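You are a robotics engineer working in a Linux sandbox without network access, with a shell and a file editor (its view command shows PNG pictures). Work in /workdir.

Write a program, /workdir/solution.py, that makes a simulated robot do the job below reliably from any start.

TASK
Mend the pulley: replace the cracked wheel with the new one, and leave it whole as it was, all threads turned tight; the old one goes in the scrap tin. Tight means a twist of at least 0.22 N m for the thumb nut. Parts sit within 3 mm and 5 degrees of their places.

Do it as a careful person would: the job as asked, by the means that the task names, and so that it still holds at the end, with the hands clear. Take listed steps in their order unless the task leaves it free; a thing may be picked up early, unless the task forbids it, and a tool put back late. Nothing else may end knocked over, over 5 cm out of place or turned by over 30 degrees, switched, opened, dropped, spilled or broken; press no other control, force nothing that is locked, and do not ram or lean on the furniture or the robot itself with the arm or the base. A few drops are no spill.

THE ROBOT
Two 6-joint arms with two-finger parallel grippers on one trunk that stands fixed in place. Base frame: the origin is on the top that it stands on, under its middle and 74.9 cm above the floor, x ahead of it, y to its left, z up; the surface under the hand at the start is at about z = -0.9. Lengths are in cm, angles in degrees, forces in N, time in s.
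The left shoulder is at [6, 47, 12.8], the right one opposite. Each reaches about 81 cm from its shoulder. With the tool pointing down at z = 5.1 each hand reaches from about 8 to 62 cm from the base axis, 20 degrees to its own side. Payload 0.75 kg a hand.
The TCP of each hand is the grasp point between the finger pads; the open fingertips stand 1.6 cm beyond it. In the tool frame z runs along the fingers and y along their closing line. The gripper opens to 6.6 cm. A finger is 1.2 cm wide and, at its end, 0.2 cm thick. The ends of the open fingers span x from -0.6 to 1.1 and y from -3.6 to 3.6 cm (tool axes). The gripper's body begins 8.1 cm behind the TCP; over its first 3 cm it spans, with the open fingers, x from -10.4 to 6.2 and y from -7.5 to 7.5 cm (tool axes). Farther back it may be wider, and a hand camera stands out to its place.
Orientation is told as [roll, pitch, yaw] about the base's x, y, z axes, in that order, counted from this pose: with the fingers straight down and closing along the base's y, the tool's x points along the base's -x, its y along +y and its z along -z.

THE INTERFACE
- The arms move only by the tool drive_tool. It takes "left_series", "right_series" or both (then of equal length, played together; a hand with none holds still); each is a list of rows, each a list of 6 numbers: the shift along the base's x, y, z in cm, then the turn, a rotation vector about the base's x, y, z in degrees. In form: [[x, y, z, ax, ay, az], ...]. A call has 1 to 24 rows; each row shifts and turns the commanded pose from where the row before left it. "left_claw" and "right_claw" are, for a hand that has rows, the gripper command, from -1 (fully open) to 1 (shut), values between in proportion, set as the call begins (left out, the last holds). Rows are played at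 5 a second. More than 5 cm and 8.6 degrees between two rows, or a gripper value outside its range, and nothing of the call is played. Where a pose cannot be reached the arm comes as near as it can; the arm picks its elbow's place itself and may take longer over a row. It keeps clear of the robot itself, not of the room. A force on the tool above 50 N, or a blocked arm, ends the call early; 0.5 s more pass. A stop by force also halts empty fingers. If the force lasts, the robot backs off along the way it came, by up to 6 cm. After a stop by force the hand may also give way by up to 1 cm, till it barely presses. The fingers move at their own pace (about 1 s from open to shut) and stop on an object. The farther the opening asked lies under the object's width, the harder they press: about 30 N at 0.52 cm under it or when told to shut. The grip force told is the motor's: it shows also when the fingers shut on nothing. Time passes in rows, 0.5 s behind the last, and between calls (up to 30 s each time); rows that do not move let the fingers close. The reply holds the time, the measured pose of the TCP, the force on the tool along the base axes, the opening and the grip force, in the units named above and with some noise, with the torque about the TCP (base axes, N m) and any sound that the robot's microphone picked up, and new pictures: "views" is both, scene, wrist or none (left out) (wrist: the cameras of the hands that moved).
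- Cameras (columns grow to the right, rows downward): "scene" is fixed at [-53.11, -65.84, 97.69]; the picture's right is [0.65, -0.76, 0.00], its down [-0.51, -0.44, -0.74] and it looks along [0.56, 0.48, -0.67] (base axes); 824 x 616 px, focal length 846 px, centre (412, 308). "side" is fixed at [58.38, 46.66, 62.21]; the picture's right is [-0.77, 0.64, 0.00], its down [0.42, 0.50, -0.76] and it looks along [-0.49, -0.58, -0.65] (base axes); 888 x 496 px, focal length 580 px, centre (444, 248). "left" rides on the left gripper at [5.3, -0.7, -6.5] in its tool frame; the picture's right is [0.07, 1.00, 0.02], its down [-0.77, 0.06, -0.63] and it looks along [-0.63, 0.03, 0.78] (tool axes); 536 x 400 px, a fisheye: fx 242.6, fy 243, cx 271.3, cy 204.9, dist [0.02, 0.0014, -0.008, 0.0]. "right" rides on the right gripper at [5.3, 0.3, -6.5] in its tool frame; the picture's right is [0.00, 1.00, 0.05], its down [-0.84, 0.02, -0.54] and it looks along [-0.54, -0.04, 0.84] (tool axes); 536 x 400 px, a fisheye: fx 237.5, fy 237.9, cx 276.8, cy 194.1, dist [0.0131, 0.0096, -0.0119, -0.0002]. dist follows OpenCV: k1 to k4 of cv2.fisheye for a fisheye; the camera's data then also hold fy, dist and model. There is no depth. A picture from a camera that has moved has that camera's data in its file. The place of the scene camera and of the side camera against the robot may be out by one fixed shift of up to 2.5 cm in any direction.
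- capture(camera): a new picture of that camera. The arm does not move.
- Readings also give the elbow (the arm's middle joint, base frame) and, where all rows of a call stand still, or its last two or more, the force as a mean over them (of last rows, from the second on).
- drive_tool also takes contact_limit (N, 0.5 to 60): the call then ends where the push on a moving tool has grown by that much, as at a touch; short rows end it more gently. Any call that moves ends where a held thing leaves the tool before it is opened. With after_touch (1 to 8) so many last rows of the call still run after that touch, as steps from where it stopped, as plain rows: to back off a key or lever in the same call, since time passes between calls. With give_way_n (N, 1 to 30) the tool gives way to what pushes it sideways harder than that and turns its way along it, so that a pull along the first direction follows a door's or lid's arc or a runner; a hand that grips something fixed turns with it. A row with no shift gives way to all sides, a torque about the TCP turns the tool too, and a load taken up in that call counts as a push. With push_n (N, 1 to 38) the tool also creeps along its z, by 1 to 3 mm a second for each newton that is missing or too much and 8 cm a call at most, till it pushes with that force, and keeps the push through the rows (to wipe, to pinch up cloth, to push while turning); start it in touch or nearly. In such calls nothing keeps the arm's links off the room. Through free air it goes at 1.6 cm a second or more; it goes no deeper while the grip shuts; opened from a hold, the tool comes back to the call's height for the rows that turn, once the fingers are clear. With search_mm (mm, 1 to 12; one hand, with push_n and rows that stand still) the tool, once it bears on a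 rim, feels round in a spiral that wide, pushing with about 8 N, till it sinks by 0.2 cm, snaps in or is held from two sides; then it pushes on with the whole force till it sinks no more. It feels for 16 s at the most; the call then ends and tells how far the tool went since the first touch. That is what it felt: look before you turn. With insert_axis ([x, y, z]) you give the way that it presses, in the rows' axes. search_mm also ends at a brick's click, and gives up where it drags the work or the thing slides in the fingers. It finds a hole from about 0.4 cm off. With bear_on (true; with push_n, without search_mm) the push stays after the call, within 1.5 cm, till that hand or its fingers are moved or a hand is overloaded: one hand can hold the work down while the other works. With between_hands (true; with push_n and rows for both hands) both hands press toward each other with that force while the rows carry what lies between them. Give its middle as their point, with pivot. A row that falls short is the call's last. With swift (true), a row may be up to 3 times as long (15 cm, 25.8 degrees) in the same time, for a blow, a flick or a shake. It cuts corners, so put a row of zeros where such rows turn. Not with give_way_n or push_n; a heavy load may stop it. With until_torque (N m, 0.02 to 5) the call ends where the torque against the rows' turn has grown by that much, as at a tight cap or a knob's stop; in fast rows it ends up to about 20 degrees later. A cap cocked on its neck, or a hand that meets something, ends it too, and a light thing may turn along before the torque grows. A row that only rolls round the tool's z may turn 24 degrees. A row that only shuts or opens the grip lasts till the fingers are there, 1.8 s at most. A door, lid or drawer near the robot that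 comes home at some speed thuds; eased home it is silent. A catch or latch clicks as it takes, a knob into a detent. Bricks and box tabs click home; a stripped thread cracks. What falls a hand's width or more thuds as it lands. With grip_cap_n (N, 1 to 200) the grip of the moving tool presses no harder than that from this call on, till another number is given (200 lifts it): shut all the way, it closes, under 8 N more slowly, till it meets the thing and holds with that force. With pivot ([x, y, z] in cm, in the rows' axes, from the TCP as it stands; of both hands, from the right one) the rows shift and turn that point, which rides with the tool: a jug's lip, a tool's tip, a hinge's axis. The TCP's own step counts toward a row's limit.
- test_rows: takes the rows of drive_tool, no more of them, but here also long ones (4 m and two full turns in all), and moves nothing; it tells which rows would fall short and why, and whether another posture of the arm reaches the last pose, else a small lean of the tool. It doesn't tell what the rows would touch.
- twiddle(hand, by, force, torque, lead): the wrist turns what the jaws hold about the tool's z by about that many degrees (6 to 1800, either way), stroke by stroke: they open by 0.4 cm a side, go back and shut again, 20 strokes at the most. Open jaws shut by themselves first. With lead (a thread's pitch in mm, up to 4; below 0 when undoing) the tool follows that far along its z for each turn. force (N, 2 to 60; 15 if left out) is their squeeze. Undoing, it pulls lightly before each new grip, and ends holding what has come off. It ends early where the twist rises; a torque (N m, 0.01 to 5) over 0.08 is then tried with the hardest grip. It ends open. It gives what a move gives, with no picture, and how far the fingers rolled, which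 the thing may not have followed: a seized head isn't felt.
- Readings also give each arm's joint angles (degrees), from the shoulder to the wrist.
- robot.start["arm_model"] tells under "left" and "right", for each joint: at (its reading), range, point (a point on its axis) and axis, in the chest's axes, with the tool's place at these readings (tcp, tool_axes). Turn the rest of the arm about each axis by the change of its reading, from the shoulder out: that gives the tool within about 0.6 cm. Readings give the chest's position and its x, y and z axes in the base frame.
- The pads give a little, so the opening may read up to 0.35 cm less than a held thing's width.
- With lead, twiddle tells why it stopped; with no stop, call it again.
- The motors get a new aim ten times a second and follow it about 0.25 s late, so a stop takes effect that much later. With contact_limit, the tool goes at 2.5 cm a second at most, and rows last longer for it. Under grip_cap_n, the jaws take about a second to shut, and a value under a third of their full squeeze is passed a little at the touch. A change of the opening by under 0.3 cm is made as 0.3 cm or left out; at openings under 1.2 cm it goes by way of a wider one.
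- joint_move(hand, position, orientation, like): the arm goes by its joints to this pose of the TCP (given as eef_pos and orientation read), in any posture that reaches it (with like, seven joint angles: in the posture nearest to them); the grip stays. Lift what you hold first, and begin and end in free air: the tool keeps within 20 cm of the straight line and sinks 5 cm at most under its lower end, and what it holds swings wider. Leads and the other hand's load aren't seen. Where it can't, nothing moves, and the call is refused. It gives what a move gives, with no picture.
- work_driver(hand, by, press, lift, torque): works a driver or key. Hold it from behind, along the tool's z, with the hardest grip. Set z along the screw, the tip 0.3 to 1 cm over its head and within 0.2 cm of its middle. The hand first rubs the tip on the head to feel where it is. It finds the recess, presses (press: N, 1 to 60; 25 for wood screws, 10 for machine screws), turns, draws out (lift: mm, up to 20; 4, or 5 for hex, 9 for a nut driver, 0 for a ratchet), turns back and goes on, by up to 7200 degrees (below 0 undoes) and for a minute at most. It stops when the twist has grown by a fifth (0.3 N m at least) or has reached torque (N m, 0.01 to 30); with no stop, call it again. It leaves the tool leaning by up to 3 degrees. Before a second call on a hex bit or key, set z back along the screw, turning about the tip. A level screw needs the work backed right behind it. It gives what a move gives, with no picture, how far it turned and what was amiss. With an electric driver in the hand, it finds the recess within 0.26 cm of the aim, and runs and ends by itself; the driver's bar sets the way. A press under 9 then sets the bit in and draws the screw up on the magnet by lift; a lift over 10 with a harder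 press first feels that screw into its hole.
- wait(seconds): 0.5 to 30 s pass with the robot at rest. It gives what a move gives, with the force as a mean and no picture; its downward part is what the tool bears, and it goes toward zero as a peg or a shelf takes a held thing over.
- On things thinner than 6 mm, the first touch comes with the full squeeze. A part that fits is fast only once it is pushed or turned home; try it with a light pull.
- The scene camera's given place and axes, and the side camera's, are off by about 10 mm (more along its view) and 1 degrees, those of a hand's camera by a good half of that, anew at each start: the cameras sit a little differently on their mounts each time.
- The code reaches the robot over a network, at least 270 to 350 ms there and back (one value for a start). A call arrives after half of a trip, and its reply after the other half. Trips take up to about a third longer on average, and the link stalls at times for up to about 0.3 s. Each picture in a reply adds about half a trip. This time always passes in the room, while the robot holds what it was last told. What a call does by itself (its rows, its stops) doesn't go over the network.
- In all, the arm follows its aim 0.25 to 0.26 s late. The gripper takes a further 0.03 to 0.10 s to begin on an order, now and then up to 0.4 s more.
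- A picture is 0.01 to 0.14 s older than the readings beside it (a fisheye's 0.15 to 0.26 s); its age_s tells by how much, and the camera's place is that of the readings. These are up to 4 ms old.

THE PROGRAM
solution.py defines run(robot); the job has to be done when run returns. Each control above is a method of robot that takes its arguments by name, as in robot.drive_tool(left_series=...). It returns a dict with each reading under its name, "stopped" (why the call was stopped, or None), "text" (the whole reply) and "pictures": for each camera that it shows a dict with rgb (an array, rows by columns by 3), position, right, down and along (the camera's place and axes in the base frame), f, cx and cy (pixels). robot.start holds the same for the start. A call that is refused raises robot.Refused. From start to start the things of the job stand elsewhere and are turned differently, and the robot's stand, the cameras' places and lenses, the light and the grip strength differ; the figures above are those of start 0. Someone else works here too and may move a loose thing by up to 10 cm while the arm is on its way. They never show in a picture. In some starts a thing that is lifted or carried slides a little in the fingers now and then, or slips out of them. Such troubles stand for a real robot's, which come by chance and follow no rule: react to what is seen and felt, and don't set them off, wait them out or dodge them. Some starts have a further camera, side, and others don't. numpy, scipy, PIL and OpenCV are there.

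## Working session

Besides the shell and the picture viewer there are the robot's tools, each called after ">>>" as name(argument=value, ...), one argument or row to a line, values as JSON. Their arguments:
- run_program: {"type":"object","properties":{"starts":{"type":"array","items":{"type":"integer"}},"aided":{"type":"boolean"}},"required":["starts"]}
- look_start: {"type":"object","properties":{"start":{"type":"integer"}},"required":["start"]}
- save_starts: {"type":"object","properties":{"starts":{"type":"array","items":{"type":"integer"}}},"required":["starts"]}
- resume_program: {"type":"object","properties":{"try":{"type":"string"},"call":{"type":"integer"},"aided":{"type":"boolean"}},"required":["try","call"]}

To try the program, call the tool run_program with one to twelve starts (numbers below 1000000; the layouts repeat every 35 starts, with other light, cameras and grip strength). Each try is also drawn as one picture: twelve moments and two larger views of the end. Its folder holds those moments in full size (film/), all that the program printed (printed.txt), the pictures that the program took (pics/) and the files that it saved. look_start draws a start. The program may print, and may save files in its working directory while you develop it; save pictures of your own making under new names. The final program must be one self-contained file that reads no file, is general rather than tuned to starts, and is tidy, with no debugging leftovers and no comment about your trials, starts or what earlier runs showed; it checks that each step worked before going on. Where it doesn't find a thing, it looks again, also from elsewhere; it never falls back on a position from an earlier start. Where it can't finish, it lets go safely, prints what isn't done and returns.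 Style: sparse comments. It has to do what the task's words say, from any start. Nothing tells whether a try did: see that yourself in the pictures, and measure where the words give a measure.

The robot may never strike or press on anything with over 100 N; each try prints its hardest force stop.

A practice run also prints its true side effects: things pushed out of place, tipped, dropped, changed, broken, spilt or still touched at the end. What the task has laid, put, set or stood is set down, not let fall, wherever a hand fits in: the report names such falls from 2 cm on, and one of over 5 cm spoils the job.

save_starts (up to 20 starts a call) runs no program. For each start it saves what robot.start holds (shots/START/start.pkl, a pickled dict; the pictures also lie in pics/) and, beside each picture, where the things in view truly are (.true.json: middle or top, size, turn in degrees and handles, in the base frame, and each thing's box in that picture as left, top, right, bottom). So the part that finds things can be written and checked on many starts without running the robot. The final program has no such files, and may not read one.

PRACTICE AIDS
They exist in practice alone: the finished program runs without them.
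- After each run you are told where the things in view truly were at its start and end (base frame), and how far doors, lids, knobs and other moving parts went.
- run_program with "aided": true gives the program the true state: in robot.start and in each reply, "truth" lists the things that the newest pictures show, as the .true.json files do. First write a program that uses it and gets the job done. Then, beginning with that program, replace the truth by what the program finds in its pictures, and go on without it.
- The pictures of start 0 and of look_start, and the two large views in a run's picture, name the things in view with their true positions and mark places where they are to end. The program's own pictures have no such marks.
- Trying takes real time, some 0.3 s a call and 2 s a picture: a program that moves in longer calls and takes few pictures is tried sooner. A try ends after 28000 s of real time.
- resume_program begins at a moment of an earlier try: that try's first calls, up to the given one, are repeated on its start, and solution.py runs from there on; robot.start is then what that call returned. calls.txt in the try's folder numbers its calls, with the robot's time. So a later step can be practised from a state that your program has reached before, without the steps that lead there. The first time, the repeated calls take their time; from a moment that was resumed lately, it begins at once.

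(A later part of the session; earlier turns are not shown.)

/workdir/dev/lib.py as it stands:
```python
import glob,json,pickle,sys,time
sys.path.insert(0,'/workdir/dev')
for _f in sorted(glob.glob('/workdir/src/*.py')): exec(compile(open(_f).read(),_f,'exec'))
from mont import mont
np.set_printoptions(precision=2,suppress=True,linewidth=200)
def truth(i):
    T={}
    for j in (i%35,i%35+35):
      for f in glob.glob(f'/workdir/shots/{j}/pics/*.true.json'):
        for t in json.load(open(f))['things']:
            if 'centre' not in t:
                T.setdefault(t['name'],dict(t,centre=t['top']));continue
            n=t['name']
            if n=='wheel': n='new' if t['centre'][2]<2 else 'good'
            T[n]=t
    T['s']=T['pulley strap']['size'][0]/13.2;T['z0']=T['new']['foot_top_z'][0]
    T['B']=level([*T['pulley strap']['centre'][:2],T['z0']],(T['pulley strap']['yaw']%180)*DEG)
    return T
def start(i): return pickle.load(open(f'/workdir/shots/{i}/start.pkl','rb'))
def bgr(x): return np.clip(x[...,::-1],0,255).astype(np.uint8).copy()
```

```bash
cd /workdir && cat dev/c7.py && cat dev/c8.py && cat dev/c5.py && cat dev/mont.py
```

```text
from lib import *
F=pickle.load(open('dev/fits.pkl','rb'));M=pickle.load(open('dev/mounts.pkl','rb'))
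def fin(m): return np.array([[1.6,m[0],-2.4],[m[1],0.2,1.6],[m[1],m[4],1.6],[m[2],m[4],1.6],[m[3],m[5],-5.0]])
def pts(m,w):
    f=fin(m);P=[];A=[];O=[]
    for side in(1,-1):
        g=finger_points(f,w,side)
        for a,b,lo,hi,n,o in((0,1,.45,.95,10,[1,0,0]),(2,3,.2,.8,6,[0,0,1]),(3,4,.04,.6,14,[-1,0,0])):
            P+=list(g[a]+np.linspace(lo,hi,n)[:,None]*(g[b]-g[a]));A+=[g[b]-g[a]]*n;O+=[o]*n
    return np.array(P),np.array(A),np.array(O,float)
ims=[]
for d,E in M.items():
    G=[f for f in F if f['run']==d and f['w']>2.5]
    for f in G:
        sh=f['e'].shot;sh.rgb=sh.rgb.astype('f4');sh.clear=sh.clear.astype('f4')
    m0=np.array([2.4,.55,-.35,-1.3,0,0,0])
    bestr=None
    for z0 in(-.4,0,.4):
      m=m0.copy();m[6]=z0
      for reach in(12,8,5,3,2):
        ed=[]
        for f in G:
            P,A,O=pts(m,f['w']);ed.append(Edges(f['e'].shot,nudged(E,np.array([0,0,m[6]])),P,A,O,np.tile(-BRIGHT,(len(P),1)),reach,masked=False))
        def R(m):
            out=[]
            for f,e in zip(G,ed):
                e.points=pts(m,f['w'])[0][e.keep];out.append(e.residuals(nudged(E,np.array([0,0,m[6]])),reach/4))
            return np.r_[np.concatenate(out),m-m0]
        m=least_squares(R,m).x;R(m)
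      ag=np.mean([e.agreement(nudged(E,np.array([0,0,m[6]]))) for e in ed])
      if bestr is None or ag>bestr[0]:bestr=(ag,m)
    print(d,bestr);m=bestr[1]
    f=G[2];sh=f['e'].shot;im=cv2.resize(bgr(sh.rgb*1.3),None,fx=2,fy=2)
    for u in sh.pixels(pts(m,f['w'])[0],nudged(E,np.array([0,0,m[6]]))):cv2.circle(im,tuple(int(round(a*2+.5)) for a in u),1,(0,0,255),-1)
    ims.append(im[270:620,290:790])
mont(ims[:6],'pics/m.jpg',3)
from lib import *
from kin import rd
ims=[]
for i,c in((4,'side'),(34,'side'),(28,'side'),(33,'scene')):
    T=truth(i);st=start(i);sh=Shot(st['pictures'][c]);B=T['B']
    g=Grid((-5,40),(-30,30),0.3);sc,xy,yaw=best(g,*match(sh,g,PULLEY_PATTERN,T['z0'],T['s'],[yaw_of(B)]))
    sh.pose[:2,3]+=B[:2,3]-xy;im=bgr(sh.rgb)
    def line(P,col=(0,0,255)):cv2.polylines(im,[sh.pixels(np.array(P,float)).round().astype('i4')],True,col,1)
    def ball(p,r):cv2.circle(im,tuple(sh.pixels(np.array(p,float)).round().astype(int).tolist()),int(r*sh.focal[0]/carry(inverse(sh.pose),p)[2]),(0,255,255),1)
    if 'leaflet' in T:
        l=T['leaflet'];k=l['size'][0]/42;P=level([*l['centre'][:2],T['z0']],(l['yaw']+90)*DEG)
        line(carry(P,k*np.array([[-9.65,-21,0],[-9.65,21,0],[3,21,26.5],[3,-21,26.5]])));line(carry(P,k*np.array([[-9.65,-21,0],[-9.65,21,0],[9.65,21,0],[9.65,-21,0]])))
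    for z in(T['z0'],5):line(at_height(ring(4.6,4.6,20),z))
    ball([0,0,8],3.5)
    for z in(15,25,40):ball([-0.3*(z-8),0,z],2.2)
    for sg in(1,-1):
        line(at_height(ring((15,10),.1,60)+[1,sg*47],0.5));line(at_height(ring(6.5,6.5,20)+[6,sg*47],8))
    for h in('left','right'):
        p,R,q=rd(st,h)
        for b,r in[((5.3,0,-7.3),1.8),((0,6,-9.8),2.5),((0,-6,-9.8),2.5),((-8.5,0,-11),3.3),((.3,5.3,-4.5),2.5),((.3,-5.3,-4.5),2.5)]:ball(p+R@b,r)
    ims.append(im[:496])
mont(ims,'pics/m.jpg',2)
from lib import *
F=pickle.load(open('dev/fits.pkl','rb'))
F=[f for k,f in enumerate(F) if '005' not in f['run'] or k%6==0]
names='bx by bz px py pr pz0 pz1 boltx bolty boltr boltz rx rr rz nr nz0 nz1 hr b0'.split()
m=np.array([12.57,5.3,2.9,9.6,2.4,1.5,2.9,3.5,11.37,3.84,.62,3.3,8.62,.38,3.8,1.48,7.2,8.15,.42,0])
def model(m):
    d=dict(zip(names,m));g=d.get
    B=Prism((g('bx'),g('by')),.15,g('b0'),g('bz'));P=Prism((g('px'),g('py')),g('pr'),g('pz0'),g('pz1'))
    bo=[disc(g('boltr'),g('bz'),g('boltz'),(x*g('boltx'),y*g('bolty'))) for x in(-1,1) for y in(-1,1)]
    ri=[disc(g('rr'),g('pz1'),g('rz'),(x*g('rx'),0)) for x in(-1,1)]
    N=[disc(g('nr'),g('nz0'),g('nz1'),s) for s in STUDS];H=[disc(g('hr'),8.2,8.2,s) for s in STUDS]
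    return [(B,WARM,120),(P,-RED,100)]+[(b,-WARM,12) for b in bo]+[(b,BRIGHT,10) for b in ri]+[(n,WARM,24) for n in N]+[(n,-WARM,10) for n in H],[P,STRAP]+WHEELS+N
def table(m):
    A=np.zeros((12,120,2,3))
    for k,(p,c,n) in enumerate(model(m)[0]):
        xy=p.outline(n)[0];A[k,:n,0]=at_height(xy,p.high);A[k,:n,1]=at_height(xy,p.low)
    return A
def solve(F,m,reaches):
  for reach in reaches:
    rims,solids=model(m);A=table(m);dA=[(table(m+1e-3*np.eye(len(m))[j])-A) for j in range(len(m))]
    Hs=np.eye(len(m))*20;gs=np.zeros(len(m));back=[]
    for f in F:
        sh=f['e'].shot;sh.rgb=sh.rgb.astype('f4');sh.clear=sh.clear.astype('f4');v=f['view']
        e=f['e']=rim_edges(sh,v,rims,solids,reach);r=e.misses(v);P=e.points.copy()
        Jv=np.array([(e.misses(nudged(v,1e-4*np.eye(6)[j]))-r)/1e-4 for j in range(6)]).T
        Jm=[]
        for d in dA:
            e.points=P+d[e.ids[:,0],e.ids[:,1],e.ids[:,2]];Jm.append((e.misses(v)-r)/1e-3)
        e.points=P;Jm=np.array(Jm).T
        w=e.weights/np.sqrt(1+(r/(reach/3))**2);Jv*=w[:,None];Jm*=w[:,None];r=r*w
        Pi=np.linalg.solve(Jv.T@Jv+np.diag([1,1,1,300,300,300]),Jv.T);Q=Jm-Jv@(Pi@Jm);Hs+=Q.T@Q;gs+=Q.T@r;back.append((Pi,Jm,r))
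    dm=-np.linalg.solve(Hs,gs);m=m+dm
    for f,(Pi,Jm,r) in zip(F,back): f['view']=nudged(f['view'],-Pi@(r+Jm@dm));f['ag']=f['e'].agreement(f['view'])
  return m
m=solve(F,m,[14,14,12,10,8,8,6,6,4,4,3,3,2,2,2])
print(names);print(m);print(np.array([f['ag'] for f in F]))
print('rms',[round(float(np.median(np.abs(np.concatenate([f['e'].misses(f['view'])[f['e'].ids[:,0]==k] for f in F])))),2) for k in range(12)])
for d in sorted({f['run'] for f in F if '005' not in f['run']}):
    G=[dict(f) for f in F if f['run']==d];mm=solve(G,m,[8,6,4,3,2,2,2]);print(round(G[0]['s'],3),mm,np.mean([f['ag'] for f in G]).round(2))
import sys,cv2,numpy as np
def mont(files,out,cols,scale=1.0,labels=None):
    ims=[]
    for i,f in enumerate(files):
        im=cv2.imread(f) if isinstance(f,str) else f.copy()
        im=cv2.resize(im,None,fx=scale,fy=scale,interpolation=cv2.INTER_AREA if scale<1 else cv2.INTER_CUBIC)
        if labels: cv2.putText(im,str(labels[i]),(5,20),0,0.6,(0,0,255),2)
        ims.append(im)
    h=max(i.shape[0] for i in ims);w=max(i.shape[1] for i in ims)
    rows=(len(ims)+cols-1)//cols
    M=np.zeros((rows*h,cols*w,3),np.uint8)
    for k,im in enumerate(ims): M[k//cols*h:k//cols*h+im.shape[0],k%cols*w:k%cols*w+im.shape[1]]=im
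    cv2.imwrite(out,M)
if __name__=='__main__':
    mont(sys.argv[4:],sys.argv[1],int(sys.argv[2]),float(sys.argv[3]),[ '/'.join(f.replace('pics/','').split('/')[-2:]) for f in sys.argv[4:]])
```

View /workdir/start0/pics/000_scene.png

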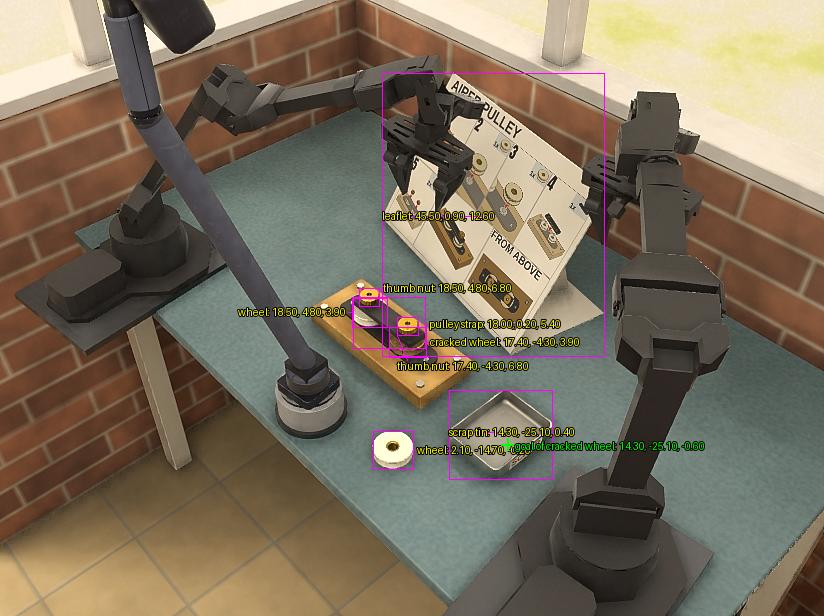

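```bash
cd /workdir && ls runs/007_start0 runs/007_start0/pics && cat runs/007_start0/printed.txt | cut -c1-260 | head -70
```

```text
runs/007_start0:
calls.txt
film
film.png
log.pkl
pics
printed.txt
rec1.pkl
solution.py

runs/007_start0/pics:
000_left.json
000_left.png
000_right.json
000_right.png
000_scene.json
000_scene.png
000_side.json
000_side.png
080_left.json
080_left.png
081_left.json
081_left.png
082_left.json
082_left.png
086_left.json
086_left.png
089_left.json
089_left.png
166_left.json
166_left.png
167_left.json
167_left.png
168_left.json
168_left.png
172_left.json
172_left.png
174_left.json
174_left.png
176_left.json
176_left.png
181_left.json
181_left.png
182_left.json
182_left.png
183_left.json
183_left.png
183_scene.json
183_scene.png
184_left.json
184_left.png
184_scene.json
184_scene.png
185_right.json
185_right.png
186_right.json
186_right.png
187_right.json
187_right.png
1 t=3.1 p=[18.44, 4.73, 14.01] o=[-0.1, -0.3, 126.5] F=[2.7, -9.7, 0.7] T=[0.08, -0.01, 0.09] w=4.6 g=0.2 lag [ 0.3 -1.   1.   0.1 -0.8 -0.5]  
2 t=4.5 p=[18.39, 4.85, 10.08] o=[-0.2, -0.3, 126.2] F=[0.7, -0.4, 2.3] T=[0.09, 0.1, -0.09] w=4.6 g=0.1 lag [-0.   0.5  0.7  0.2 -0.8  0.2]  
3 t=5.8 p=[18.33, 4.91, 9.79] o=[-0.1, -0.3, 126.2] F=[1.7, -9.4, -0.4] T=[0.14, -0.02, 0.04] w=4.6 g=0.0 lag [-0.2 -0.4  0.2  0.3 -0.2  0. ]  
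4 t=7.0 p=[18.35, 4.81, 10.08] o=[-0.1, -0.3, 126.3] F=[-0.3, 0.9, -3.8] T=[-0.14, -0.07, 0.03] w=4.6 g=0.1 lag [-0.2 -0.5 -0.1  0.1 -0.3 -0.1]  
5 t=8.6 p=[18.36, 4.68, 8.16] o=[0.1, 0.2, 126.2] F=[0.1, -0.9, 3.3] T=[0.09, 0.06, 0.06] w=4.6 g=0.1 lag [-0.2  0.6  0.6  0.1 -0.1  0.1]  
6 t=9.8 p=[18.37, 4.85, 8.08] o=[0.0, -0.3, 126.3] F=[0.9, -4.9, 0.7] T=[-0.08, -0.01, 0.07] w=4.6 g=0.1 lag [-0.2 -0.1  0.4 -0.   0.1  0. ]  
7 t=11.3 p=[18.2, 4.79, 8.06] o=[0.1, -0.1, 126.1] F=[1.2, -3.9, 1.6] T=[-0.19, 0.13, -0.05] w=2.96 g=30.0 lag [-0.2  0.1 -0.2 -0.   0.3 -0. ]  
8 t=15.3 p=[18.41, 4.83, 8.17] o=[0.1, 0.1, 86.0] F=[1.8, -3.4, 3.1] T=[-0.12, 0.22, -0.11] w=2.96 g=29.4 lag [ 0.1  0.1 -0.3 -0.1  0.5  0.4]  
    [('thumb nut', [18.5, 4.8, 6.9], -137.0, 0), ('thumb nut', [17.4, -4.3, 6.8], -97.0, 0)]
9 t=16.5 p=[18.41, 4.84, 8.17] o=[0.1, 0.1, 86.5] F=[2.1, -7.7, -4.6] T=[-0.06, 0.06, 0.11] w=2.96 g=30.1 lag [ 0.2 -0.8 -1.1 -0.3  1.3 -0.5]  
10 t=17.5 p=[18.4, 4.83, 8.17] o=[0.1, 0.1, 86.4] F=[1.7, -5.7, 2.4] T=[0.21, 0.21, -0.09] w=2.96 g=29.6 lag [ 0.   0.2 -0.3 -0.1  0.5 -0. ]  
11 t=19.1 p=[18.39, 4.88, 8.17] o=[0.2, -0.1, 86.4] F=[-0.7, 1.9, 0.1] T=[-0.13, -0.05, 0.03] w=4.56 g=0.1 lag [ 0.1  0.1 -0.2 -0.1  0.2 -0. ]  
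12 t=22.9 p=[18.36, 4.92, 8.16] o=[0.0, -0.3, 127.0] F=[-2.0, 5.2, -1.7] T=[-0.1, -0.05, 0.06] w=4.56 g=0.1 lag [ 0.   0.1 -0.2 -0.   0.1 -0.7]  
13 t=24.2 p=[18.44, 4.81, 8.17] o=[0.1, 0.1, 126.6] F=[-0.8, 2.9, -1.3] T=[0.08, -0.03, -0.03] w=4.56 g=0.0 lag [ 0.1  0.2 -0.6 -0.1  0.1  0.4]  
14 t=25.2 p=[18.34, 4.61, 8.19] o=[0.4, 0.4, 126.9] F=[0.6, -1.8, -0.2] T=[-0.33, 0.26, -0.09] w=3.0 g=29.8 lag [-0.1 -0.   0.1 -0.2  0.3 -0.3]  
15 t=29.1 p=[18.38, 4.64, 8.3] o=[-0.1, 0.7, 86.4] F=[1.2, -4.8, 0.6] T=[-0.2, -0.02, -0.12] w=3.0 g=29.9 lag [-0.1  0.1 -0.1 -0.1  0.6  0.2]  
    [('thumb nut', [18.5, 4.8, 7.0], -177.0, 0), ('thumb nut', [17.4, -4.3, 6.8], -97.0, 0)]
16 t=30.3 p=[18.39, 4.64, 8.31] o=[-0.1, 0.7, 86.9] F=[0.3, -1.8, -16.5] T=[-0.51, 0.03, 0.06] w=3.0 g=29.4 lag [-0.1 -0.8 -1.2 -0.3  2.  -0.5]  
17 t=31.4 p=[18.38, 4.64, 8.3] o=[-0.2, 0.7, 86.9] F=[0.8, -2.4, -2.5] T=[-0.07, 0.08, -0.15] w=3.0 g=29.5 lag [-0.1  0.1 -0.2 -0.   0.6 -0.4]  
18 t=33.0 p=[18.37, 4.69, 8.3] o=[-0.1, 0.5, 86.9] F=[-0.9, 1.7, -0.5] T=[-0.12, -0.06, 0.04] w=4.6 g=0.2 lag [-0.1  0.1 -0.1 -0.   0.4 -0.4]  
19 t=36.8 p=[18.36, 4.86, 8.26] o=[0.1, 0.1, 127.6] F=[0.6, -0.5, -1.8] T=[-0.09, -0.05, 0.04] w=4.6 g=0.0 lag [-0.1  0.1 -0.2  0.   0.1 -1.1]  
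20 t=38.0 p=[18.36, 4.82, 8.46] o=[0.1, -0.1, 127.8] F=[-1.5, 6.5, -0.7] T=[-0.11, -0.01, -0.1] w=4.6 g=0.1 lag [-0.   0.7 -0.4 -0.1  0.1 -0.2]  
21 t=39.3 p=[18.41, 4.73, 8.31] o=[0.2, 0.4, 127.9] F=[-0.5, -0.6, 3.9] T=[0.12, 0.03, -0.07] w=4.6 g=0.0 lag [-0.   0.6  0.  -0.1  0.3 -0.1]  
22 t=40.8 p=[18.26, 4.69, 8.23] o=[0.3, 0.4, 128.2] F=[1.3, 0.2, 0.3] T=[0.02, -0.03, -0.02] w=3.04 g=29.5 lag [-0.2 -0.  -0.1 -0.1  0.2 -0.4]  
23 t=44.6 p=[18.39, 4.74, 8.35] o=[-0.1, 0.3, 87.6] F=[0.3, 1.0, 1.6] T=[-0.14, -0.02, -0.09] w=3.04 g=30.2 lag [-0.  -0.1  0.   0.  -0.   0.3]  
    [('thumb nut', [18.5, 4.8, 7.1], 142.0, 0), ('thumb nut', [17.4, -4.3, 6.8], -97.0, 0)]
24 t=45.8 p=[18.4, 4.74, 8.36] o=[0.1, 0.0, 88.0] F=[-0.7, 2.8, -14.3] T=[-0.46, -0.3, -0.05] w=3.04 g=30.3 lag [-0.1 -1.  -0.8 -0.   1.1 -0.3]  
25 t=46.8 p=[18.39, 4.73, 8.35] o=[0.0, 0.0, 88.2] F=[2.4, -6.5, 2.4] T=[0.24, 0.0, -0.11] w=3.04 g=29.7 lag [-0.  -0.3  0.3  0.  -0.5 -0.3]  
26 t=48.0 p=[18.4, 4.72, 8.29] o=[-0.1, 0.1, 88.2] F=[2.2, -7.1, -0.5] T=[0.03, 0.07, -0.04] w=4.64 g=0.0 lag [-0.1 -0.3  0.2  0.1 -0.2 -0.4]  
27 t=51.9 p=[18.38, 4.77, 8.21] o=[0.1, 0.0, 129.0] F=[0.1, -1.0, -1.2] T=[-0.03, -0.01, 0.07] w=4.64 g=0.0 lag [ 0.  -0.3  0.1 -0.1 -0.2 -1.1]  
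28 t=53.1 p=[18.32, 4.83, 8.44] o=[0.0, -0.4, 129.2] F=[-0.5, 0.5, -3.2] T=[-0.09, -0.1, -0.11] w=4.64 g=0.0 lag [-0.  -0.7 -0.2 -0.1 -0.1 -0.2]  
29 t=54.3 p=[18.4, 4.78, 8.46] o=[-0.1, -0.1, 129.6] F=[1.5, -5.7, -0.9] T=[-0.01, 0.11, -0.07] w=4.64 g=0.1 lag [-0.1 -0.6  0.6 -0.  -0.5 -0.5]  
30 t=55.9 p=[18.32, 4.64, 8.38] o=[0.2, 0.1, 129.6] F=[1.4, -7.1, 0.5] T=[0.01, -0.05, 0.08] w=2.92 g=30.3 lag [-0.1 -0.1 -0.1 -0.2  0.4  0. ]  
31 t=59.7 p=[18.4, 4.69, 8.49] o=[0.0, 0.4, 88.8] F=[0.5, -2.7, -3.9] T=[-0.24, 0.32, -0.15] w=2.92 g=29.8 lag [ 0.1  0.1 -0.3 -0.2  0.7  0.9]  
    [('thumb nut', [18.5, 4.8, 7.2], 102.0, 0), ('thumb nut', [17.4, -4.3, 6.8], -97.0, 0)]
32 t=60.9 p=[18.41, 4.69, 8.5] o=[0.0, 0.4, 89.2] F=[0.5, -1.8, -17.5] T=[-0.48, 0.21, 0.09] w=2.92 g=30.2 lag [ 0.  -0.9 -1.  -0.2  1.6 -0.4]  
33 t=61.9 p=[18.4, 4.69, 8.49] o=[0.0, 0.4, 89.2] F=[1.6, -5.0, -3.9] T=[0.07, 0.18, -0.04] w=2.92 g=30.2 lag [ 0.   0.1 -0.3 -0.2  0.7  0.5]  
34 t=63.5 p=[18.39, 4.72, 8.49] o=[0.1, 0.2, 89.2] F=[-0.7, 3.5, -0.6] T=[-0.14, -0.03, 0.03] w=4.64 g=0.1 lag [ 0.1  0.  -0.2 -0.3  0.5  0.6]  
35 t=67.4 p=[18.31, 4.96, 8.35] o=[0.0, -0.4, 130.3] F=[0.7, -0.6, -1.5] T=[0.06, 0.08, 0.07] w=4.64 g=0.1 lag [ 0.1  0.1 -0.5 -0.2  0.3 -0.6]  
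36 t=68.6 p=[18.37, 4.79, 8.58] o=[0.0, -0.1, 130.0] F=[-0.5, 3.0, -2.8] T=[-0.12, -0.1, 0.01] w=4.64 g=0.1 lag [-0.  -0.1 -0.3 -0.1 -0.   0.2]  
37 t=69.6 p=[18.33, 4.63, 8.59] o=[0.3, 0.2, 129.9] F=[1.1, -7.1, 0.5] T=[-0.07, 0.06, -0.01] w=3.04 g=29.8 lag [-0.  -0.   0.  -0.2  0.4  0.1]  
38 t=73.5 p=[18.38, 4.63, 8.7] o=[0.0, 0.6, 89.3] F=[1.0, -4.0, 1.7] T=[-0.23, 0.07, -0.08] w=3.04 g=29.4 lag [ 0.   0.1 -0.2 -0.2  0.7  0.8]  
    [('thumb nut', [18.5, 4.8, 7.3], 63.0, 0), ('thumb nut', [17.4, -4.3, 6.8], -97.0, 0)]
39 t=74.7 p=[18.39, 4.63, 8.7] o=[0.0, 0.6, 89.7] F=[2.4, -9.6, -11.7] T=[-0.3, 0.14, 0.12] w=3.04 g=30.0 lag [-0.  -0.8 -1.1 -0.4  1.8 -0.4]  
40 t=75.7 p=[18.38, 4.63, 8.7] o=[0.0, 0.6, 89.6] F=[3.2, -8.3, -1.6] T=[0.07, 0.12, -0.02] w=3.04 g=30.2 lag [ 0.   0.1 -0.2 -0.2  0.7  0.5]  
41 t=77.8 p=[18.37, 4.67, 8.7] o=[0.0, 0.4, 89.6] F=[-1.3, 2.2, -0.6] T=[-0.1, -0.09, 0.02] w=4.64 g=0.0 lag [-0.   0.1 -0.1 -0.1  0.5  0.4]  
42 t=81.7 p=[18.36, 4.85, 8.63] o=[0.0, 0.0, 130.5] F=[0.8, -4.7, -1.0] T=[0.05, 0.01, 0.07] w=4.64 g=0.1 lag [-0.   0.1 -0.3  0.   0.3 -0.5]  
43 t=82.9 p=[18.33, 4.91, 8.62] o=[0.0, -0.2, 130.4] F=[-0.4, 5.3, -1.5] T=[-0.14, -0.06, -0.09] w=4.64 g=0.1 lag [-0.1  0.5 -0.7  0.1  0.3  0.2]  
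44 t=84.1 p=[18.39, 4.66, 8.91] o=[0.3, 0.3, 130.5] F=[-1.4, 8.5, -1.6] T=[-0.11, 0.03, -0.05] w=4.64 g=0.0 lag [-0.1  0.6 -0.2 -0.1  0.  -0.1]  
45 t=85.1 p=[18.37, 4.58, 8.94] o=[0.3, 0.4, 130.4] F=[1.0, -5.2, 2.1] T=[0.22, -0.05, -0.01] w=3.0 g=30.2 lag [-0.1 -0.1  0.1  0.   0.   0. ]  
46 t=88.9 p=[18.38, 4.6, 9.04] o=[-0.1, 0.8, 89.8] F=[2.0, -3.6, 2.3] T=[-0.08, -0.07, -0.15] w=3.0 g=29.8 lag [-0.   0.2 -0.2 -0.   0.5  0.7]  
    [('thumb nut', [18.5, 4.8, 7.4], 22.0, 0), ('thumb nut', [17.4, -4.3, 6.8], -97.0, 0)]
47 t=90.2 p=[18.39, 4.6, 9.05] o=[-0.1, 0.8, 90.2] F=[-1.5, 1.1, -19.5] T=[-0.53, -0.13, -0.01] w=3.0 g=29.7 lag [-0.1 -0.7 -1.2 -0.2  2.1 -0.4]  
48 t=91.2 p=[18.38, 4.6, 9.04] o=[-0.1, 0.8, 90.4] F=[0.1, 1.9, -3.7] T=[-0.13, 0.02, -0.11] w=3.0 g=30.2 lag [-0.   0.2 -0.2 -0.   0.5  0.1]  
49 t=93.2 p=[18.37, 4.65, 9.04] o=[-0.1, 0.6, 90.4] F=[-0.6, 2.8, 0.3] T=[-0.07, -0.08, 0.06] w=4.6 g=0.1 lag [-0.1  0.1 -0.2  0.1  0.2  0. ]  
50 t=97.0 p=[18.31, 4.82, 8.95] o=[0.3, 0.1, 131.1] F=[-1.2, 4.2, -1.5] T=[-0.09, -0.1, 0.08] w=4.6 g=0.1 lag [-0.   0.2 -0.4 -0.1  0.1 -0.6]  
51 t=98.3 p=[18.39, 4.81, 8.79] o=[-0.2, -0.1, 130.6] F=[-2.2, 8.0, -0.3] T=[-0.11, 0.02, -0.03] w=4.6 g=0.0 lag [-0.1  0.5 -0.3  0.  -0.1  0.3]  
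52 t=99.3 p=[18.24, 4.69, 8.78] o=[0.0, 0.0, 130.9] F=[0.9, -4.4, 3.6] T=[0.14, -0.05, -0.06] w=2.96 g=30.2 lag [-0.2 -0.   0.  -0.1  0.2 -0.4]  
53 t=103.1 p=[18.38, 4.75, 8.87] o=[0.2, 0.3, 90.5] F=[0.2, 0.9, -2.4] T=[-0.34, 0.35, -0.12] w=2.96 g=30.9 lag [ 0.2  0.1 -0.3 -0.5  0.5  0.4]  
    [('thumb nut', [18.5, 4.8, 7.6], -17.0, 0), ('thumb nut', [17.4, -4.3, 6.8], -97.0, 0)]
54 t=104.3 p=[18.38, 4.75, 8.87] o=[0.1, 0.3, 90.9] F=[1.7, -1.1, -16.6] T=[-0.51, 0.27, -0.07] w=2.96 g=30.3 lag [ 0.2 -0.8 -1.1 -0.4  1.5 -0.5]  
55 t=105.4 p=[18.37, 4.75, 8.87] o=[0.1, 0.3, 90.9] F=[1.8, -3.0, -1.0] T=[0.05, 0.31, -0.06] w=2.96 g=30.4 lag [ 0.1  0.2 -0.3 -0.4  0.6 -0.1]  
56 t=107.0 p=[18.36, 4.8, 8.87] o=[0.1, 0.1, 90.9] F=[-1.0, 2.8, -1.5] T=[-0.14, -0.08, 0.04] w=4.56 g=0.0 lag [ 0.1  0.1 -0.3 -0.3  0.4 -0.1]  
57 t=110.8 p=[18.35, 4.84, 8.84] o=[0.1, -0.1, 131.8] F=[-0.2, -0.6, -1.5] T=[-0.09, -0.06, 0.12] w=4.56 g=0.1 lag [ 0.1  0.1 -0.3 -0.3  0.3 -1. ]  
58 t=112.0 p=[18.3, 4.85, 8.83] o=[0.2, -0.2, 131.5] F=[-1.5, 4.4, -1.0] T=[0.05, -0.08, -0.11] w=4.56 g=0.0 lag [-0.   0.3 -0.6 -0.3  0.3  0.3]  
59 t=113.2 p=[18.5, 4.61, 9.1] o=[0.1, 0.4, 131.9] F=[-1.2, 6.4, -2.0] T=[-0.1, 0.03, -0.03] w=4.56 g=0.1 lag [ 0.   0.3 -0.  -0.   0.2 -0.5]  
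60 t=114.8 p=[18.39, 4.54, 9.08] o=[0.2, 0.5, 132.1] F=[1.2, -4.3, 2.5] T=[0.0, -0.11, 0.03] w=3.04 g=30.2 lag [-0.1  0.  -0.  -0.   0.2 -0.3]  
61 t=118.6 p=[18.39, 4.56, 9.17] o=[-0.2, 0.5, 91.3] F=[-0.2, -1.7, -0.7] T=[0.13, 0.04, -0.07] w=3.04 g=30.1 lag [-0.1  0.  -0.1 -0.1  0.2  0.5]  
    [('thumb nut', [18.5, 4.8, 7.6], -58.0, 1), ('thumb nut', [17.4, -4.3, 6.8], -97.0, 0)]
62 t=119.8 p=[18.34, 4.8, 9.71] o=[0.1, -0.2, 91.8] F=[0.1, -1.9, -4.9] T=[-0.07, -0.09, -0.05] w=3.04 g=30.3 lag [-0.3 -0.7 -0.3  0.1  0.  -0.4]  
```

```bash
cd /workdir && python dev/mont.py pics/m.jpg 3 1.0 runs/007_start0/pics/{080,081,086,089,166,172,176,181,183}_left.png
```

```text
(no output)
```

View /workdir/pics/m.jpg

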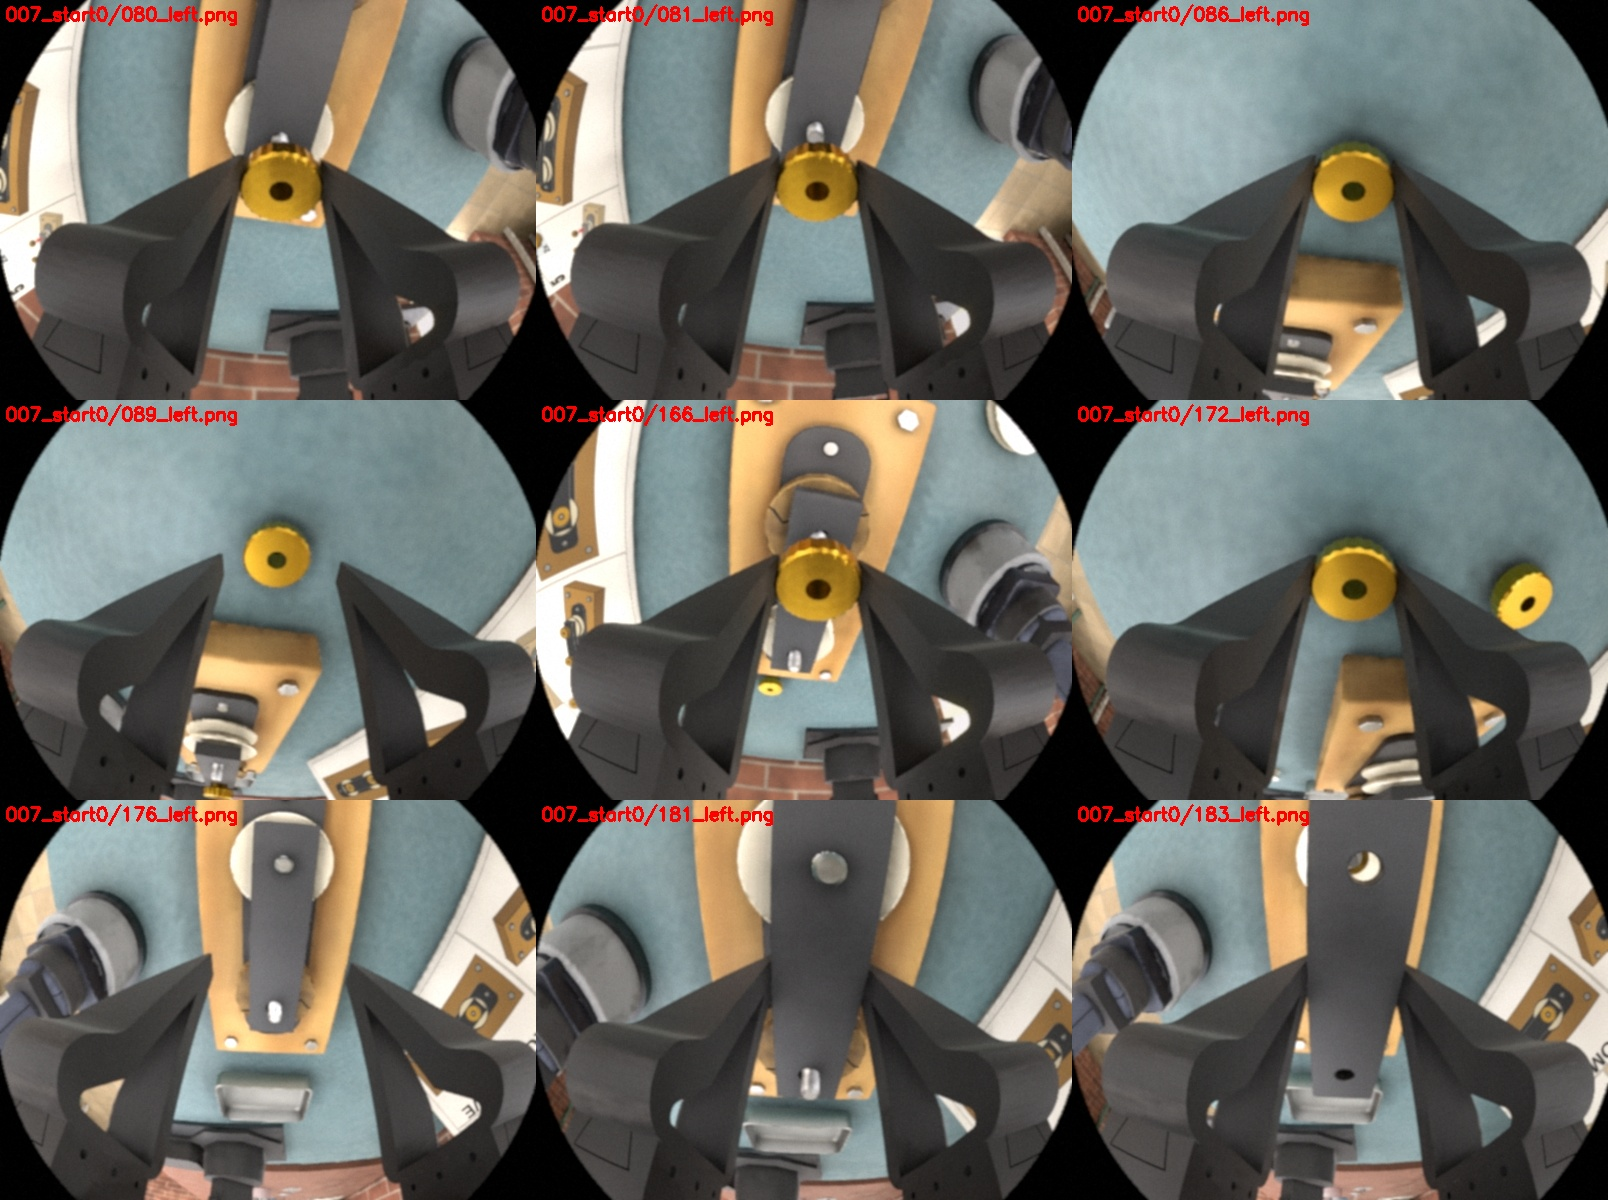

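```bash
cd /workdir && cat dev/c6.py; python - <<'E'
import sys;sys.path.insert(0,'dev')
from lib import *
L=pickle.load(open('runs/007_start0/log.pkl','rb'))
o=L[16][2];print({k:v for k,v in o.items() if k not in('pictures','truth')});print(o.get('truth'))
st=start(3);print(st['arm_model']);print({k:v for k,v in st['pictures']['left'].items() if k!='rgb'})
print(np.array([[*start(i)['left_orientation'],*start(i)['right_orientation']] for i in range(40)]).max(0),np.array([[*start(i)['left_orientation'],*start(i)['right_orientation']] for i in range(40)]).min(0))
E
```

```text
from lib import *
from kin import Kin
F=pickle.load(open('dev/fits.pkl','rb'));res={}
for d in sorted({f['run'] for f in F}):
    G=[f for f in F if f['run']==d];h=G[0]['h'];K=Kin(start(G[0]['i']),h);s=G[0]['s'];B=G[0]['B'];E=G[0]['E']
    Q=[K.ik(f['H'][:3,3],f['H'][:3,:3],f['q']) for f in G]
    def cams(x):
        out=[]
        for f in G:
            v=f['view'].copy();v[:3,3]*=s*(1+x[12]);out.append(B@v)
        return out
    def R(x):
        E1=nudged(E,x[6:12])
        return np.array([gap(c@inverse(E1),frame(*K.fk(q+x[:6])[:2])) for c,q in zip(cams(x),Q)])
    sp=np.r_[[2*DEG]*6,[.3]*3,[.4*DEG]*3,.05]
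    x=least_squares(lambda y:np.r_[(R(y*sp)/[.07,.07,.07,.005,.005,.005]).ravel(),y],np.zeros(13)).x*sp
    print(d,h,'delta',x[:6]/DEG,'E',x[6:9],x[9:12]/DEG,'s%',round(x[12]*100,1))
    r=R(x)*[1,1,1,57,57,57]
    if '005' in d:
        E1=nudged(E,x[6:12]);D=[]
        for c,q in zip(cams(x),Q):
            H=c@inverse(E1);D.append((K.ik(H[:3,3],H[:3,:3],q)-q-x[:6])/DEG)
        D=np.array(D);print('  backlash',np.array([D[1+2*j,j]-D[2+2*j,j] for j in range(6)]),r.std(0))
    else:
        print('  rms',r.std(0),'max',np.abs(r).max(0));res[d]=nudged(E,x[6:12])
    print('  hand err',gap(cams(x)[1]@inverse(nudged(E,x[6:12])),G[1]['H'])*[1,1,1,57,57,57])
pickle.dump(res,open('dev/mounts.pkl','wb'))
{'stopped': None, 'text': "time: 30.3\nleft_eef_pos: [18.39, 4.64, 8.31]\nleft_orientation: [-0.1, 0.7, 86.9]\nleft_force: [0.3, -1.8, -16.5]\nleft_wrist_torque: [-0.51, 0.03, 0.06]\nleft_gripper_width: 3.0\nleft_gripper_force: 29.4\nleft_joint angles: [73.6, 20.0, 0.0, 90.9, 0.1, 68.4, 160.4]\nleft_elbow: [10.5, 31.8, 39.01]\nright_eef_pos: [32.2, -31.0, 28.34]\nright_orientation: [-0.5, 1.0, 0.1]\nright_force: [0.4, 1.0, 0.9]\nright_wrist_torque: [-0.05, 0.01, -0.06]\nright_gripper_width: 6.6\nright_gripper_force: 0.2\nright_joint angles: [31.3, -8.5, 0.0, 89.0, 0.1, 100.6, 31.2]\nright_elbow: [7.3, -46.21, 43.41]\nleft joints allow a turn about the tool's z of: [330.0, -10.0]\nchest position: [0.01, 0.0, 12.8]\nchest axes: [[1.0, 0.0, -0.0001], [0.0, 1.0, 0.0], [0.0001, 0.0, 1.0]]", 'time': 30.3, 'left_eef_pos': [18.39, 4.64, 8.31], 'left_orientation': [-0.1, 0.7, 86.9], 'left_force': [0.3, -1.8, -16.5], 'left_wrist_torque': [-0.51, 0.03, 0.06], 'left_gripper_width': 3.0, 'left_gripper_force': 29.4, 'left_joint angles': [73.6, 20.0, 0.0, 90.9, 0.1, 68.4, 160.4], 'left_elbow':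 [10.5, 31.8, 39.01], 'right_eef_pos': [32.2, -31.0, 28.34], 'right_orientation': [-0.5, 1.0, 0.1], 'right_force': [0.4, 1.0, 0.9], 'right_wrist_torque': [-0.05, 0.01, -0.06], 'right_gripper_width': 6.6, 'right_gripper_force': 0.2, 'right_joint angles': [31.3, -8.5, 0.0, 89.0, 0.1, 100.6, 31.2], 'right_elbow': [7.3, -46.21, 43.41], "left joints allow a turn about the tool's z of": [330.0, -10.0], 'chest position': [0.01, 0.0, 12.8], 'chest axes': [[1.0, 0.0, -0.0001], [0.0, 1.0, 0.0], [0.0001, 0.0, 1.0]]}
[{'name': 'wheel', 'centre': [18.5, 4.8, 3.9], 'size': [5.8, 5.8, 1.6], 'yaw': -97.0, 'tilt': 0, 'foot_top_z': [3.1, 4.7]}, {'name': 'wheel', 'centre': [2.1, -14.7, -0.2], 'size': [5.8, 5.8, 1.6], 'yaw': -59.0, 'tilt': 0, 'foot_top_z': [-0.9, 0.6]}, {'name': 'pulley strap', 'centre': [18.0, 0.2, 5.4], 'size': [13.7, 3.3, 1.0], 'yaw': -97.0, 'tilt': 0, 'foot_top_z': [4.9, 5.9]}, {'name': 'thumb nut', 'centre': [18.5, 4.8, 7.0], 'size': [3.1, 3.1, 1.7], 'yaw': -177.0, 'tilt': 0, 'foot_top_z': [6.2, 7.8]}, {'name': 'thumb nut', 'centre': [17.4, -4.3, 6.8], 'size': [3.1, 3.1, 1.7], 'yaw': -97.0, 'tilt': 0, 'foot_top_z': [5.9, 7.6]}, {'name': 'cracked wheel', 'centre': [17.4, -4.3, 3.9], 'size': [5.8, 5.8, 1.6], 'yaw': -97.0, 'tilt': 0, 'foot_top_z': [3.1, 4.7]}, {'name': 'scrap tin', 'top': [14.3, -25.1, -0.6], 'size': [12.2, 9.3], 'yaw': -7.0}, {'name': 'leaflet', 'centre': [45.5, 0.9, 12.6], 'size': [42.9, 19.7, 27.1], 'yaw': -109.0, 'tilt': 0, 'foot_top_z': [-0.9, 26.2]}, {'name': 'scrap tin', 'centre': [14.3, -25.1, 0.4], 'size': [12.8, 9.9, 2.7], 'yaw': -7.0, 'tilt': 0, 'foot_top_z': [-0.9, 1.7]}]
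{'left': {'at': [35.78, -10.06, 0.01, 76.71, 0.0, 114.5, 35.75], 'range': [[-175.0, 175.0], [-104.0, 70.0], [0.0, 0.0], [2.0, 178.0], [-175.0, 175.0], [-105.0, 126.0], [-175.0, 175.0]], 'point': [[6.0, 47.0, -4.8], [6.0, 47.0, 0.0], [6.0, 47.0, 0.0], [6.5, 46.64, 30.58], [21.4, 35.9, 38.51], [28.85, 30.53, 42.48], [28.68, 30.66, 32.0]], 'axis': [[0.0, 0.0, -1.0], [0.5847, 0.8113, 0.0], [0.0, 0.0, 0.0], [0.5847, 0.8113, 0.0], [-0.7448, 0.5368, -0.3964], [0.5846, 0.8113, 0.0001], [0.0162, -0.0118, 0.9998]], 'slides': [False, False, False, False, False, False, False], 'tcp': [28.53, 30.77, 22.5], 'tool_axes': [[-0.9999, -0.0004, 0.0154], [-0.0002, 0.9999, 0.0118], [-0.0154, 0.0118, -0.9998]]}, 'right': {'at': [56.1, 47.29, 0.0, 13.58, 0.03, 120.55, 55.49], 'range': [[-175.0, 175.0], [-104.0, 70.0], [0.0, 0.0], [2.0, 178.0], [-175.0, 175.0], [-105.0, 126.0], [-175.0, 175.0]], 'point': [[6.0, -47.0, -4.8], [6.0, -47.0, 0.0], [6.0, -47.0, 0.0], [20.55, -25.35, 15.98], [30.29, -10.85, 25.71], [35.16, -3.6, 30.58], [35.01, -3.81, 20.11]], 'axis': [[0.0, 0.0, 1.0], [-0.83, 0.5577, 0.0], [0.0, 0.0, 0.0], [-0.83, 0.5577, 0.0], [0.4872, 0.7251, 0.4868], [-0.8302, 0.5575, 0.0005], [-0.0143, -0.0203, -0.9997]], 'slides': [False, False, False, False, False, False, False], 'tcp': [34.88, -4.0, 10.61], 'tool_axes': [[-0.9999, -0.01, 0.0137], [-0.0103, 0.9997, -0.0202], [-0.0135, -0.0203, -0.9997]]}}
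{'position': array([23.5 , 31.03, 41.74]), 'right': array([-0.01,  0.99,  0.11]), 'down': array([ 0.84, -0.05,  0.54]), 'along': array([ 0.54,  0.1 , -0.84]), 'f': 244.3, 'cx': 259.3, 'cy': 205.8, 'fy': 244.7, 'dist': array([ 0.02, -0.01, -0.  , -0.  ]), 'model': 'fisheye', 'age_s': 0.234}
[ 1.2  1.2  0.2 -0.1  1.2  0.7] [ 0.1  0.6 -0.6 -1.3  0.6  0. ]
```

```bash
cd /workdir && python - <<'E'
import sys;sys.path.insert(0,'dev')
from lib import *
for i in range(35):
    T=truth(i);st=start(i);l=T.get('leaflet')
    f=lambda n:np.round(T[n]['centre'][:2]).astype(int).tolist()
    print(i,'s%.2f'%T['s'],'B',f('pulley strap'),'old',f('cracked wheel'),'new',f('new'),'%.2f'%(T['new']['size'][0]/T['s']),'tin',f('scrap tin'),T['scrap tin']['yaw'],np.round(np.array(T['scrap tin']['size'])/T['s'],1),'leaf',l and (f('leaflet'),l['yaw']),np.round(st['left_eef_pos']).astype(int),np.round(st['right_eef_pos']).astype(int))
E
```

```text
0 s1.04 B [18, 0] old [17, -4] new [2, -15] 5.59 tin [14, -25] -7.0 [12.3  9.5  2.6] leaf ([46, 1], -109.0) [29  2 23] [ 32 -31  28]
1 s0.93 B [17, 4] old [17, 0] new [10, -12] 5.58 tin [32, -26] -66.0 [13.4 10.7  2.9] leaf ([48, 10], -99.0) [34  9 23] [ 30 -19  28]
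2 s1.07 B [15, 7] old [16, 3] new [6, -15] 5.62 tin [21, -17] -115.0 [12.1  9.4  2.6] leaf ([41, 1], -78.0) [27 10 29] [ 32 -14  24]
3 s0.98 B [15, 13] old [15, 17] new [29, -4] 5.63 tin [32, -17] -110.0 [12.3  9.6  2.7] leaf ([40, 24], -90.0) [29 31 35] [35 -4 23]
4 s0.92 B [16, 4] old [16, 8] new [8, -13] 5.63 tin [32, -24] -85.0 [14.  10.6  2.9] leaf ([39, 17], -102.0) [34 10 23] [ 29 -20  29]
5 s1.04 B [13, 10] old [13, 15] new [8, -12] 5.59 tin [20, -15] -75.0 [11.6  9.3  2.5] leaf ([43, 6], -80.0) [29 20 27] [29 -1 23]
6 s0.96 B [18, 3] old [18, 7] new [4, -14] 5.61 tin [25, -22] 102.0 [13.2 10.3  2.8] leaf ([49, -8], -103.0) [34  8 24] [ 32 -15  24]
7 s1.00 B [17, 13] old [18, 9] new [18, -8] 5.60 tin [27, -21] -55.0 [12.2  9.7  2.6] leaf ([44, 12], -89.0) [27 23 32] [34 -8 23]
8 s1.04 B [14, 8] old [14, 4] new [16, -21] 5.59 tin [2, -26] 90.0 [11.9  9.2  2.6] leaf ([46, 2], -100.0) [34  8 24] [ 31 -18  24]
9 s0.93 B [16, 11] old [16, 7] new [11, -11] 5.58 tin [28, -12] -78.0 [13.  10.3  3. ] leaf ([41, 22], -100.0) [34 25 27] [28 -3 23]
10 s1.08 B [18, 6] old [19, 2] new [33, -9] 5.63 tin [19, -26] -115.0 [11.7  9.1  2.4] leaf ([52, 7], -82.0) [34  9 24] [ 35 -22  24]
11 s1.07 B [18, 11] old [18, 6] new [5, 12] 5.62 tin [8, -22] 38.0 [11.8  8.6  2.5] leaf ([45, 1], -70.0) [27 23 33] [29 -2 24]
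12 s0.95 B [14, 10] old [15, 5] new [3, 17] 5.55 tin [25, -24] -111.0 [12.8  9.8  2.8] leaf ([41, 16], -75.0) [30 30 31] [35 -5 23]
13 s0.99 B [14, 7] old [15, 12] new [0, -22] 5.64 tin [12, -21] -86.0 [12.2  9.4  2.7] leaf ([41, 2], -87.0) [34 10 23] [ 32 -16  23]
14 s1.04 B [18, 11] old [18, 16] new [5, -13] 5.59 tin [25, -13] -94.0 [12.2  9.2  2.7] leaf ([48, 3], -79.0) [34 24 24] [35 -5 24]
15 s1.04 B [15, -1] old [15, 4] new [3, -15] 5.59 tin [15, -28] 34.0 [12.4  9.2  2.5] leaf ([41, -1], -107.0) [40 47 31] [ 34 -38  31]
16 s0.95 B [18, -6] old [18, -10] new [5, -10] 5.66 tin [17, -26] -74.0 [12.8  9.7  2.7] leaf ([45, 5], -78.0) [39 47 20] [ 27 -32  36]
17 s0.98 B [17, 0] old [17, 4] new [2, -11] 5.63 tin [19, -27] -108.0 [12.3  9.6  2.8] leaf ([46, 7], -86.0) [29  2 23] [ 28 -22  29]
18 s0.97 B [18, 3] old [18, -1] new [8, -16] 5.67 tin [21, -16] 89.0 [13.2 10.1  2.8] leaf ([45, -8], -93.0) [34 10 24] [ 35 -22  24]
19 s1.02 B [18, 3] old [18, 8] new [5, -19] 5.61 tin [19, -20] 171.0 [12.5  9.2  2.6] leaf ([42, 13], -99.0) [35  6 23] [ 31 -17  23]
20 s0.93 B [10, -10] old [10, -14] new [24, -7] 5.58 tin [13, 19] -7.0 [13.2  9.9  2.9] leaf None [29  0 23] [ 34 -35  27]
21 s0.95 B [14, 8] old [14, 4] new [0, 13] 5.60 tin [18, -15] -112.0 [13.1  9.9  2.9] leaf ([43, 6], -79.0) [30 29 32] [ 39 -47  20]
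22 s0.99 B [18, 4] old [18, 8] new [1, -23] 5.64 tin [27, -21] -107.0 [13.1 10.1  2.7] leaf ([47, 15], -98.0) [28  8 28] [ 35 -23  24]
23 s0.98 B [16, -10] old [16, -15] new [31, -7] 5.58 tin [22, 17] 165.0 [13.  10.1  2.6] leaf None [30 47 32] [ 30 -30  33]
24 s1.07 B [15, -3] old [15, -8] new [33, 26] 5.62 tin [8, 31] -173.0 [11.3  9.2  2.5] leaf None [30 34 35] [29 -1 23]
25 s1.08 B [15, 11] old [16, 6] new [2, 14] 5.58 tin [4, -18] -115.0 [11.5  8.3] leaf None [28 43 28] [ 39 -47  20]
26 s0.95 B [17, 5] old [17, 9] new [0, 11] 5.60 tin [6, -29] 170.0 [13.5 10.5  2.9] leaf ([41, 9], -73.0) [31 16 24] [28 -5 28]
27 s1.08 B [14, -1] old [14, 4] new [5, -11] 5.58 tin [17, -21] -84.0 [11.7  8.6  2.5] leaf ([41, -7], -83.0) [29  3 24] [ 31 -28  31]
28 s0.92 B [14, -5] old [13, -1] new [18, 16] 5.63 tin [1, 23] 149.0 [14.  10.   2.8] leaf None [29 21 28] [28 -5 26]
29 s1.07 B [17, 10] old [18, 15] new [4, -9] 5.62 tin [21, -23] -96.0 [11.4  9.3  2.6] leaf ([44, 4], -96.0) [30 19 27] [28 -4 27]
30 s1.00 B [16, 8] old [17, 12] new [16, -15] 5.60 tin [27, -22] -102.0 [12.3  9.6  2.7] leaf ([38, 10], -82.0) [31 18 24] [ 34 -10  24]
31 s1.05 B [17, 2] old [17, 7] new [6, -8] 5.60 tin [2, -21] -165.0 [11.7  9.3  2.7] leaf ([39, 3], -75.0) [28  7 24] [ 27 -22  30]
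32 s1.08 B [16, 10] old [16, 5] new [12, -9] 5.58 tin [26, -11] -93.0 [12.   9.2  2.5] leaf ([45, 8], -88.0) [34 25 27] [35 -5 24]
33 s0.96 B [17, -7] old [18, -11] new [31, 7] 5.61 tin [17, 28] 134.0 [12.8 10.   2.9] leaf None [33 14 23] [ 32 -14  24]
34 s1.06 B [14, 11] old [14, 16] new [1, -20] 5.56 tin [12, -10] 10.0 [11.3  8.7] leaf ([43, 10], -103.0) [31 28 33] [ 39 -47  20]
```

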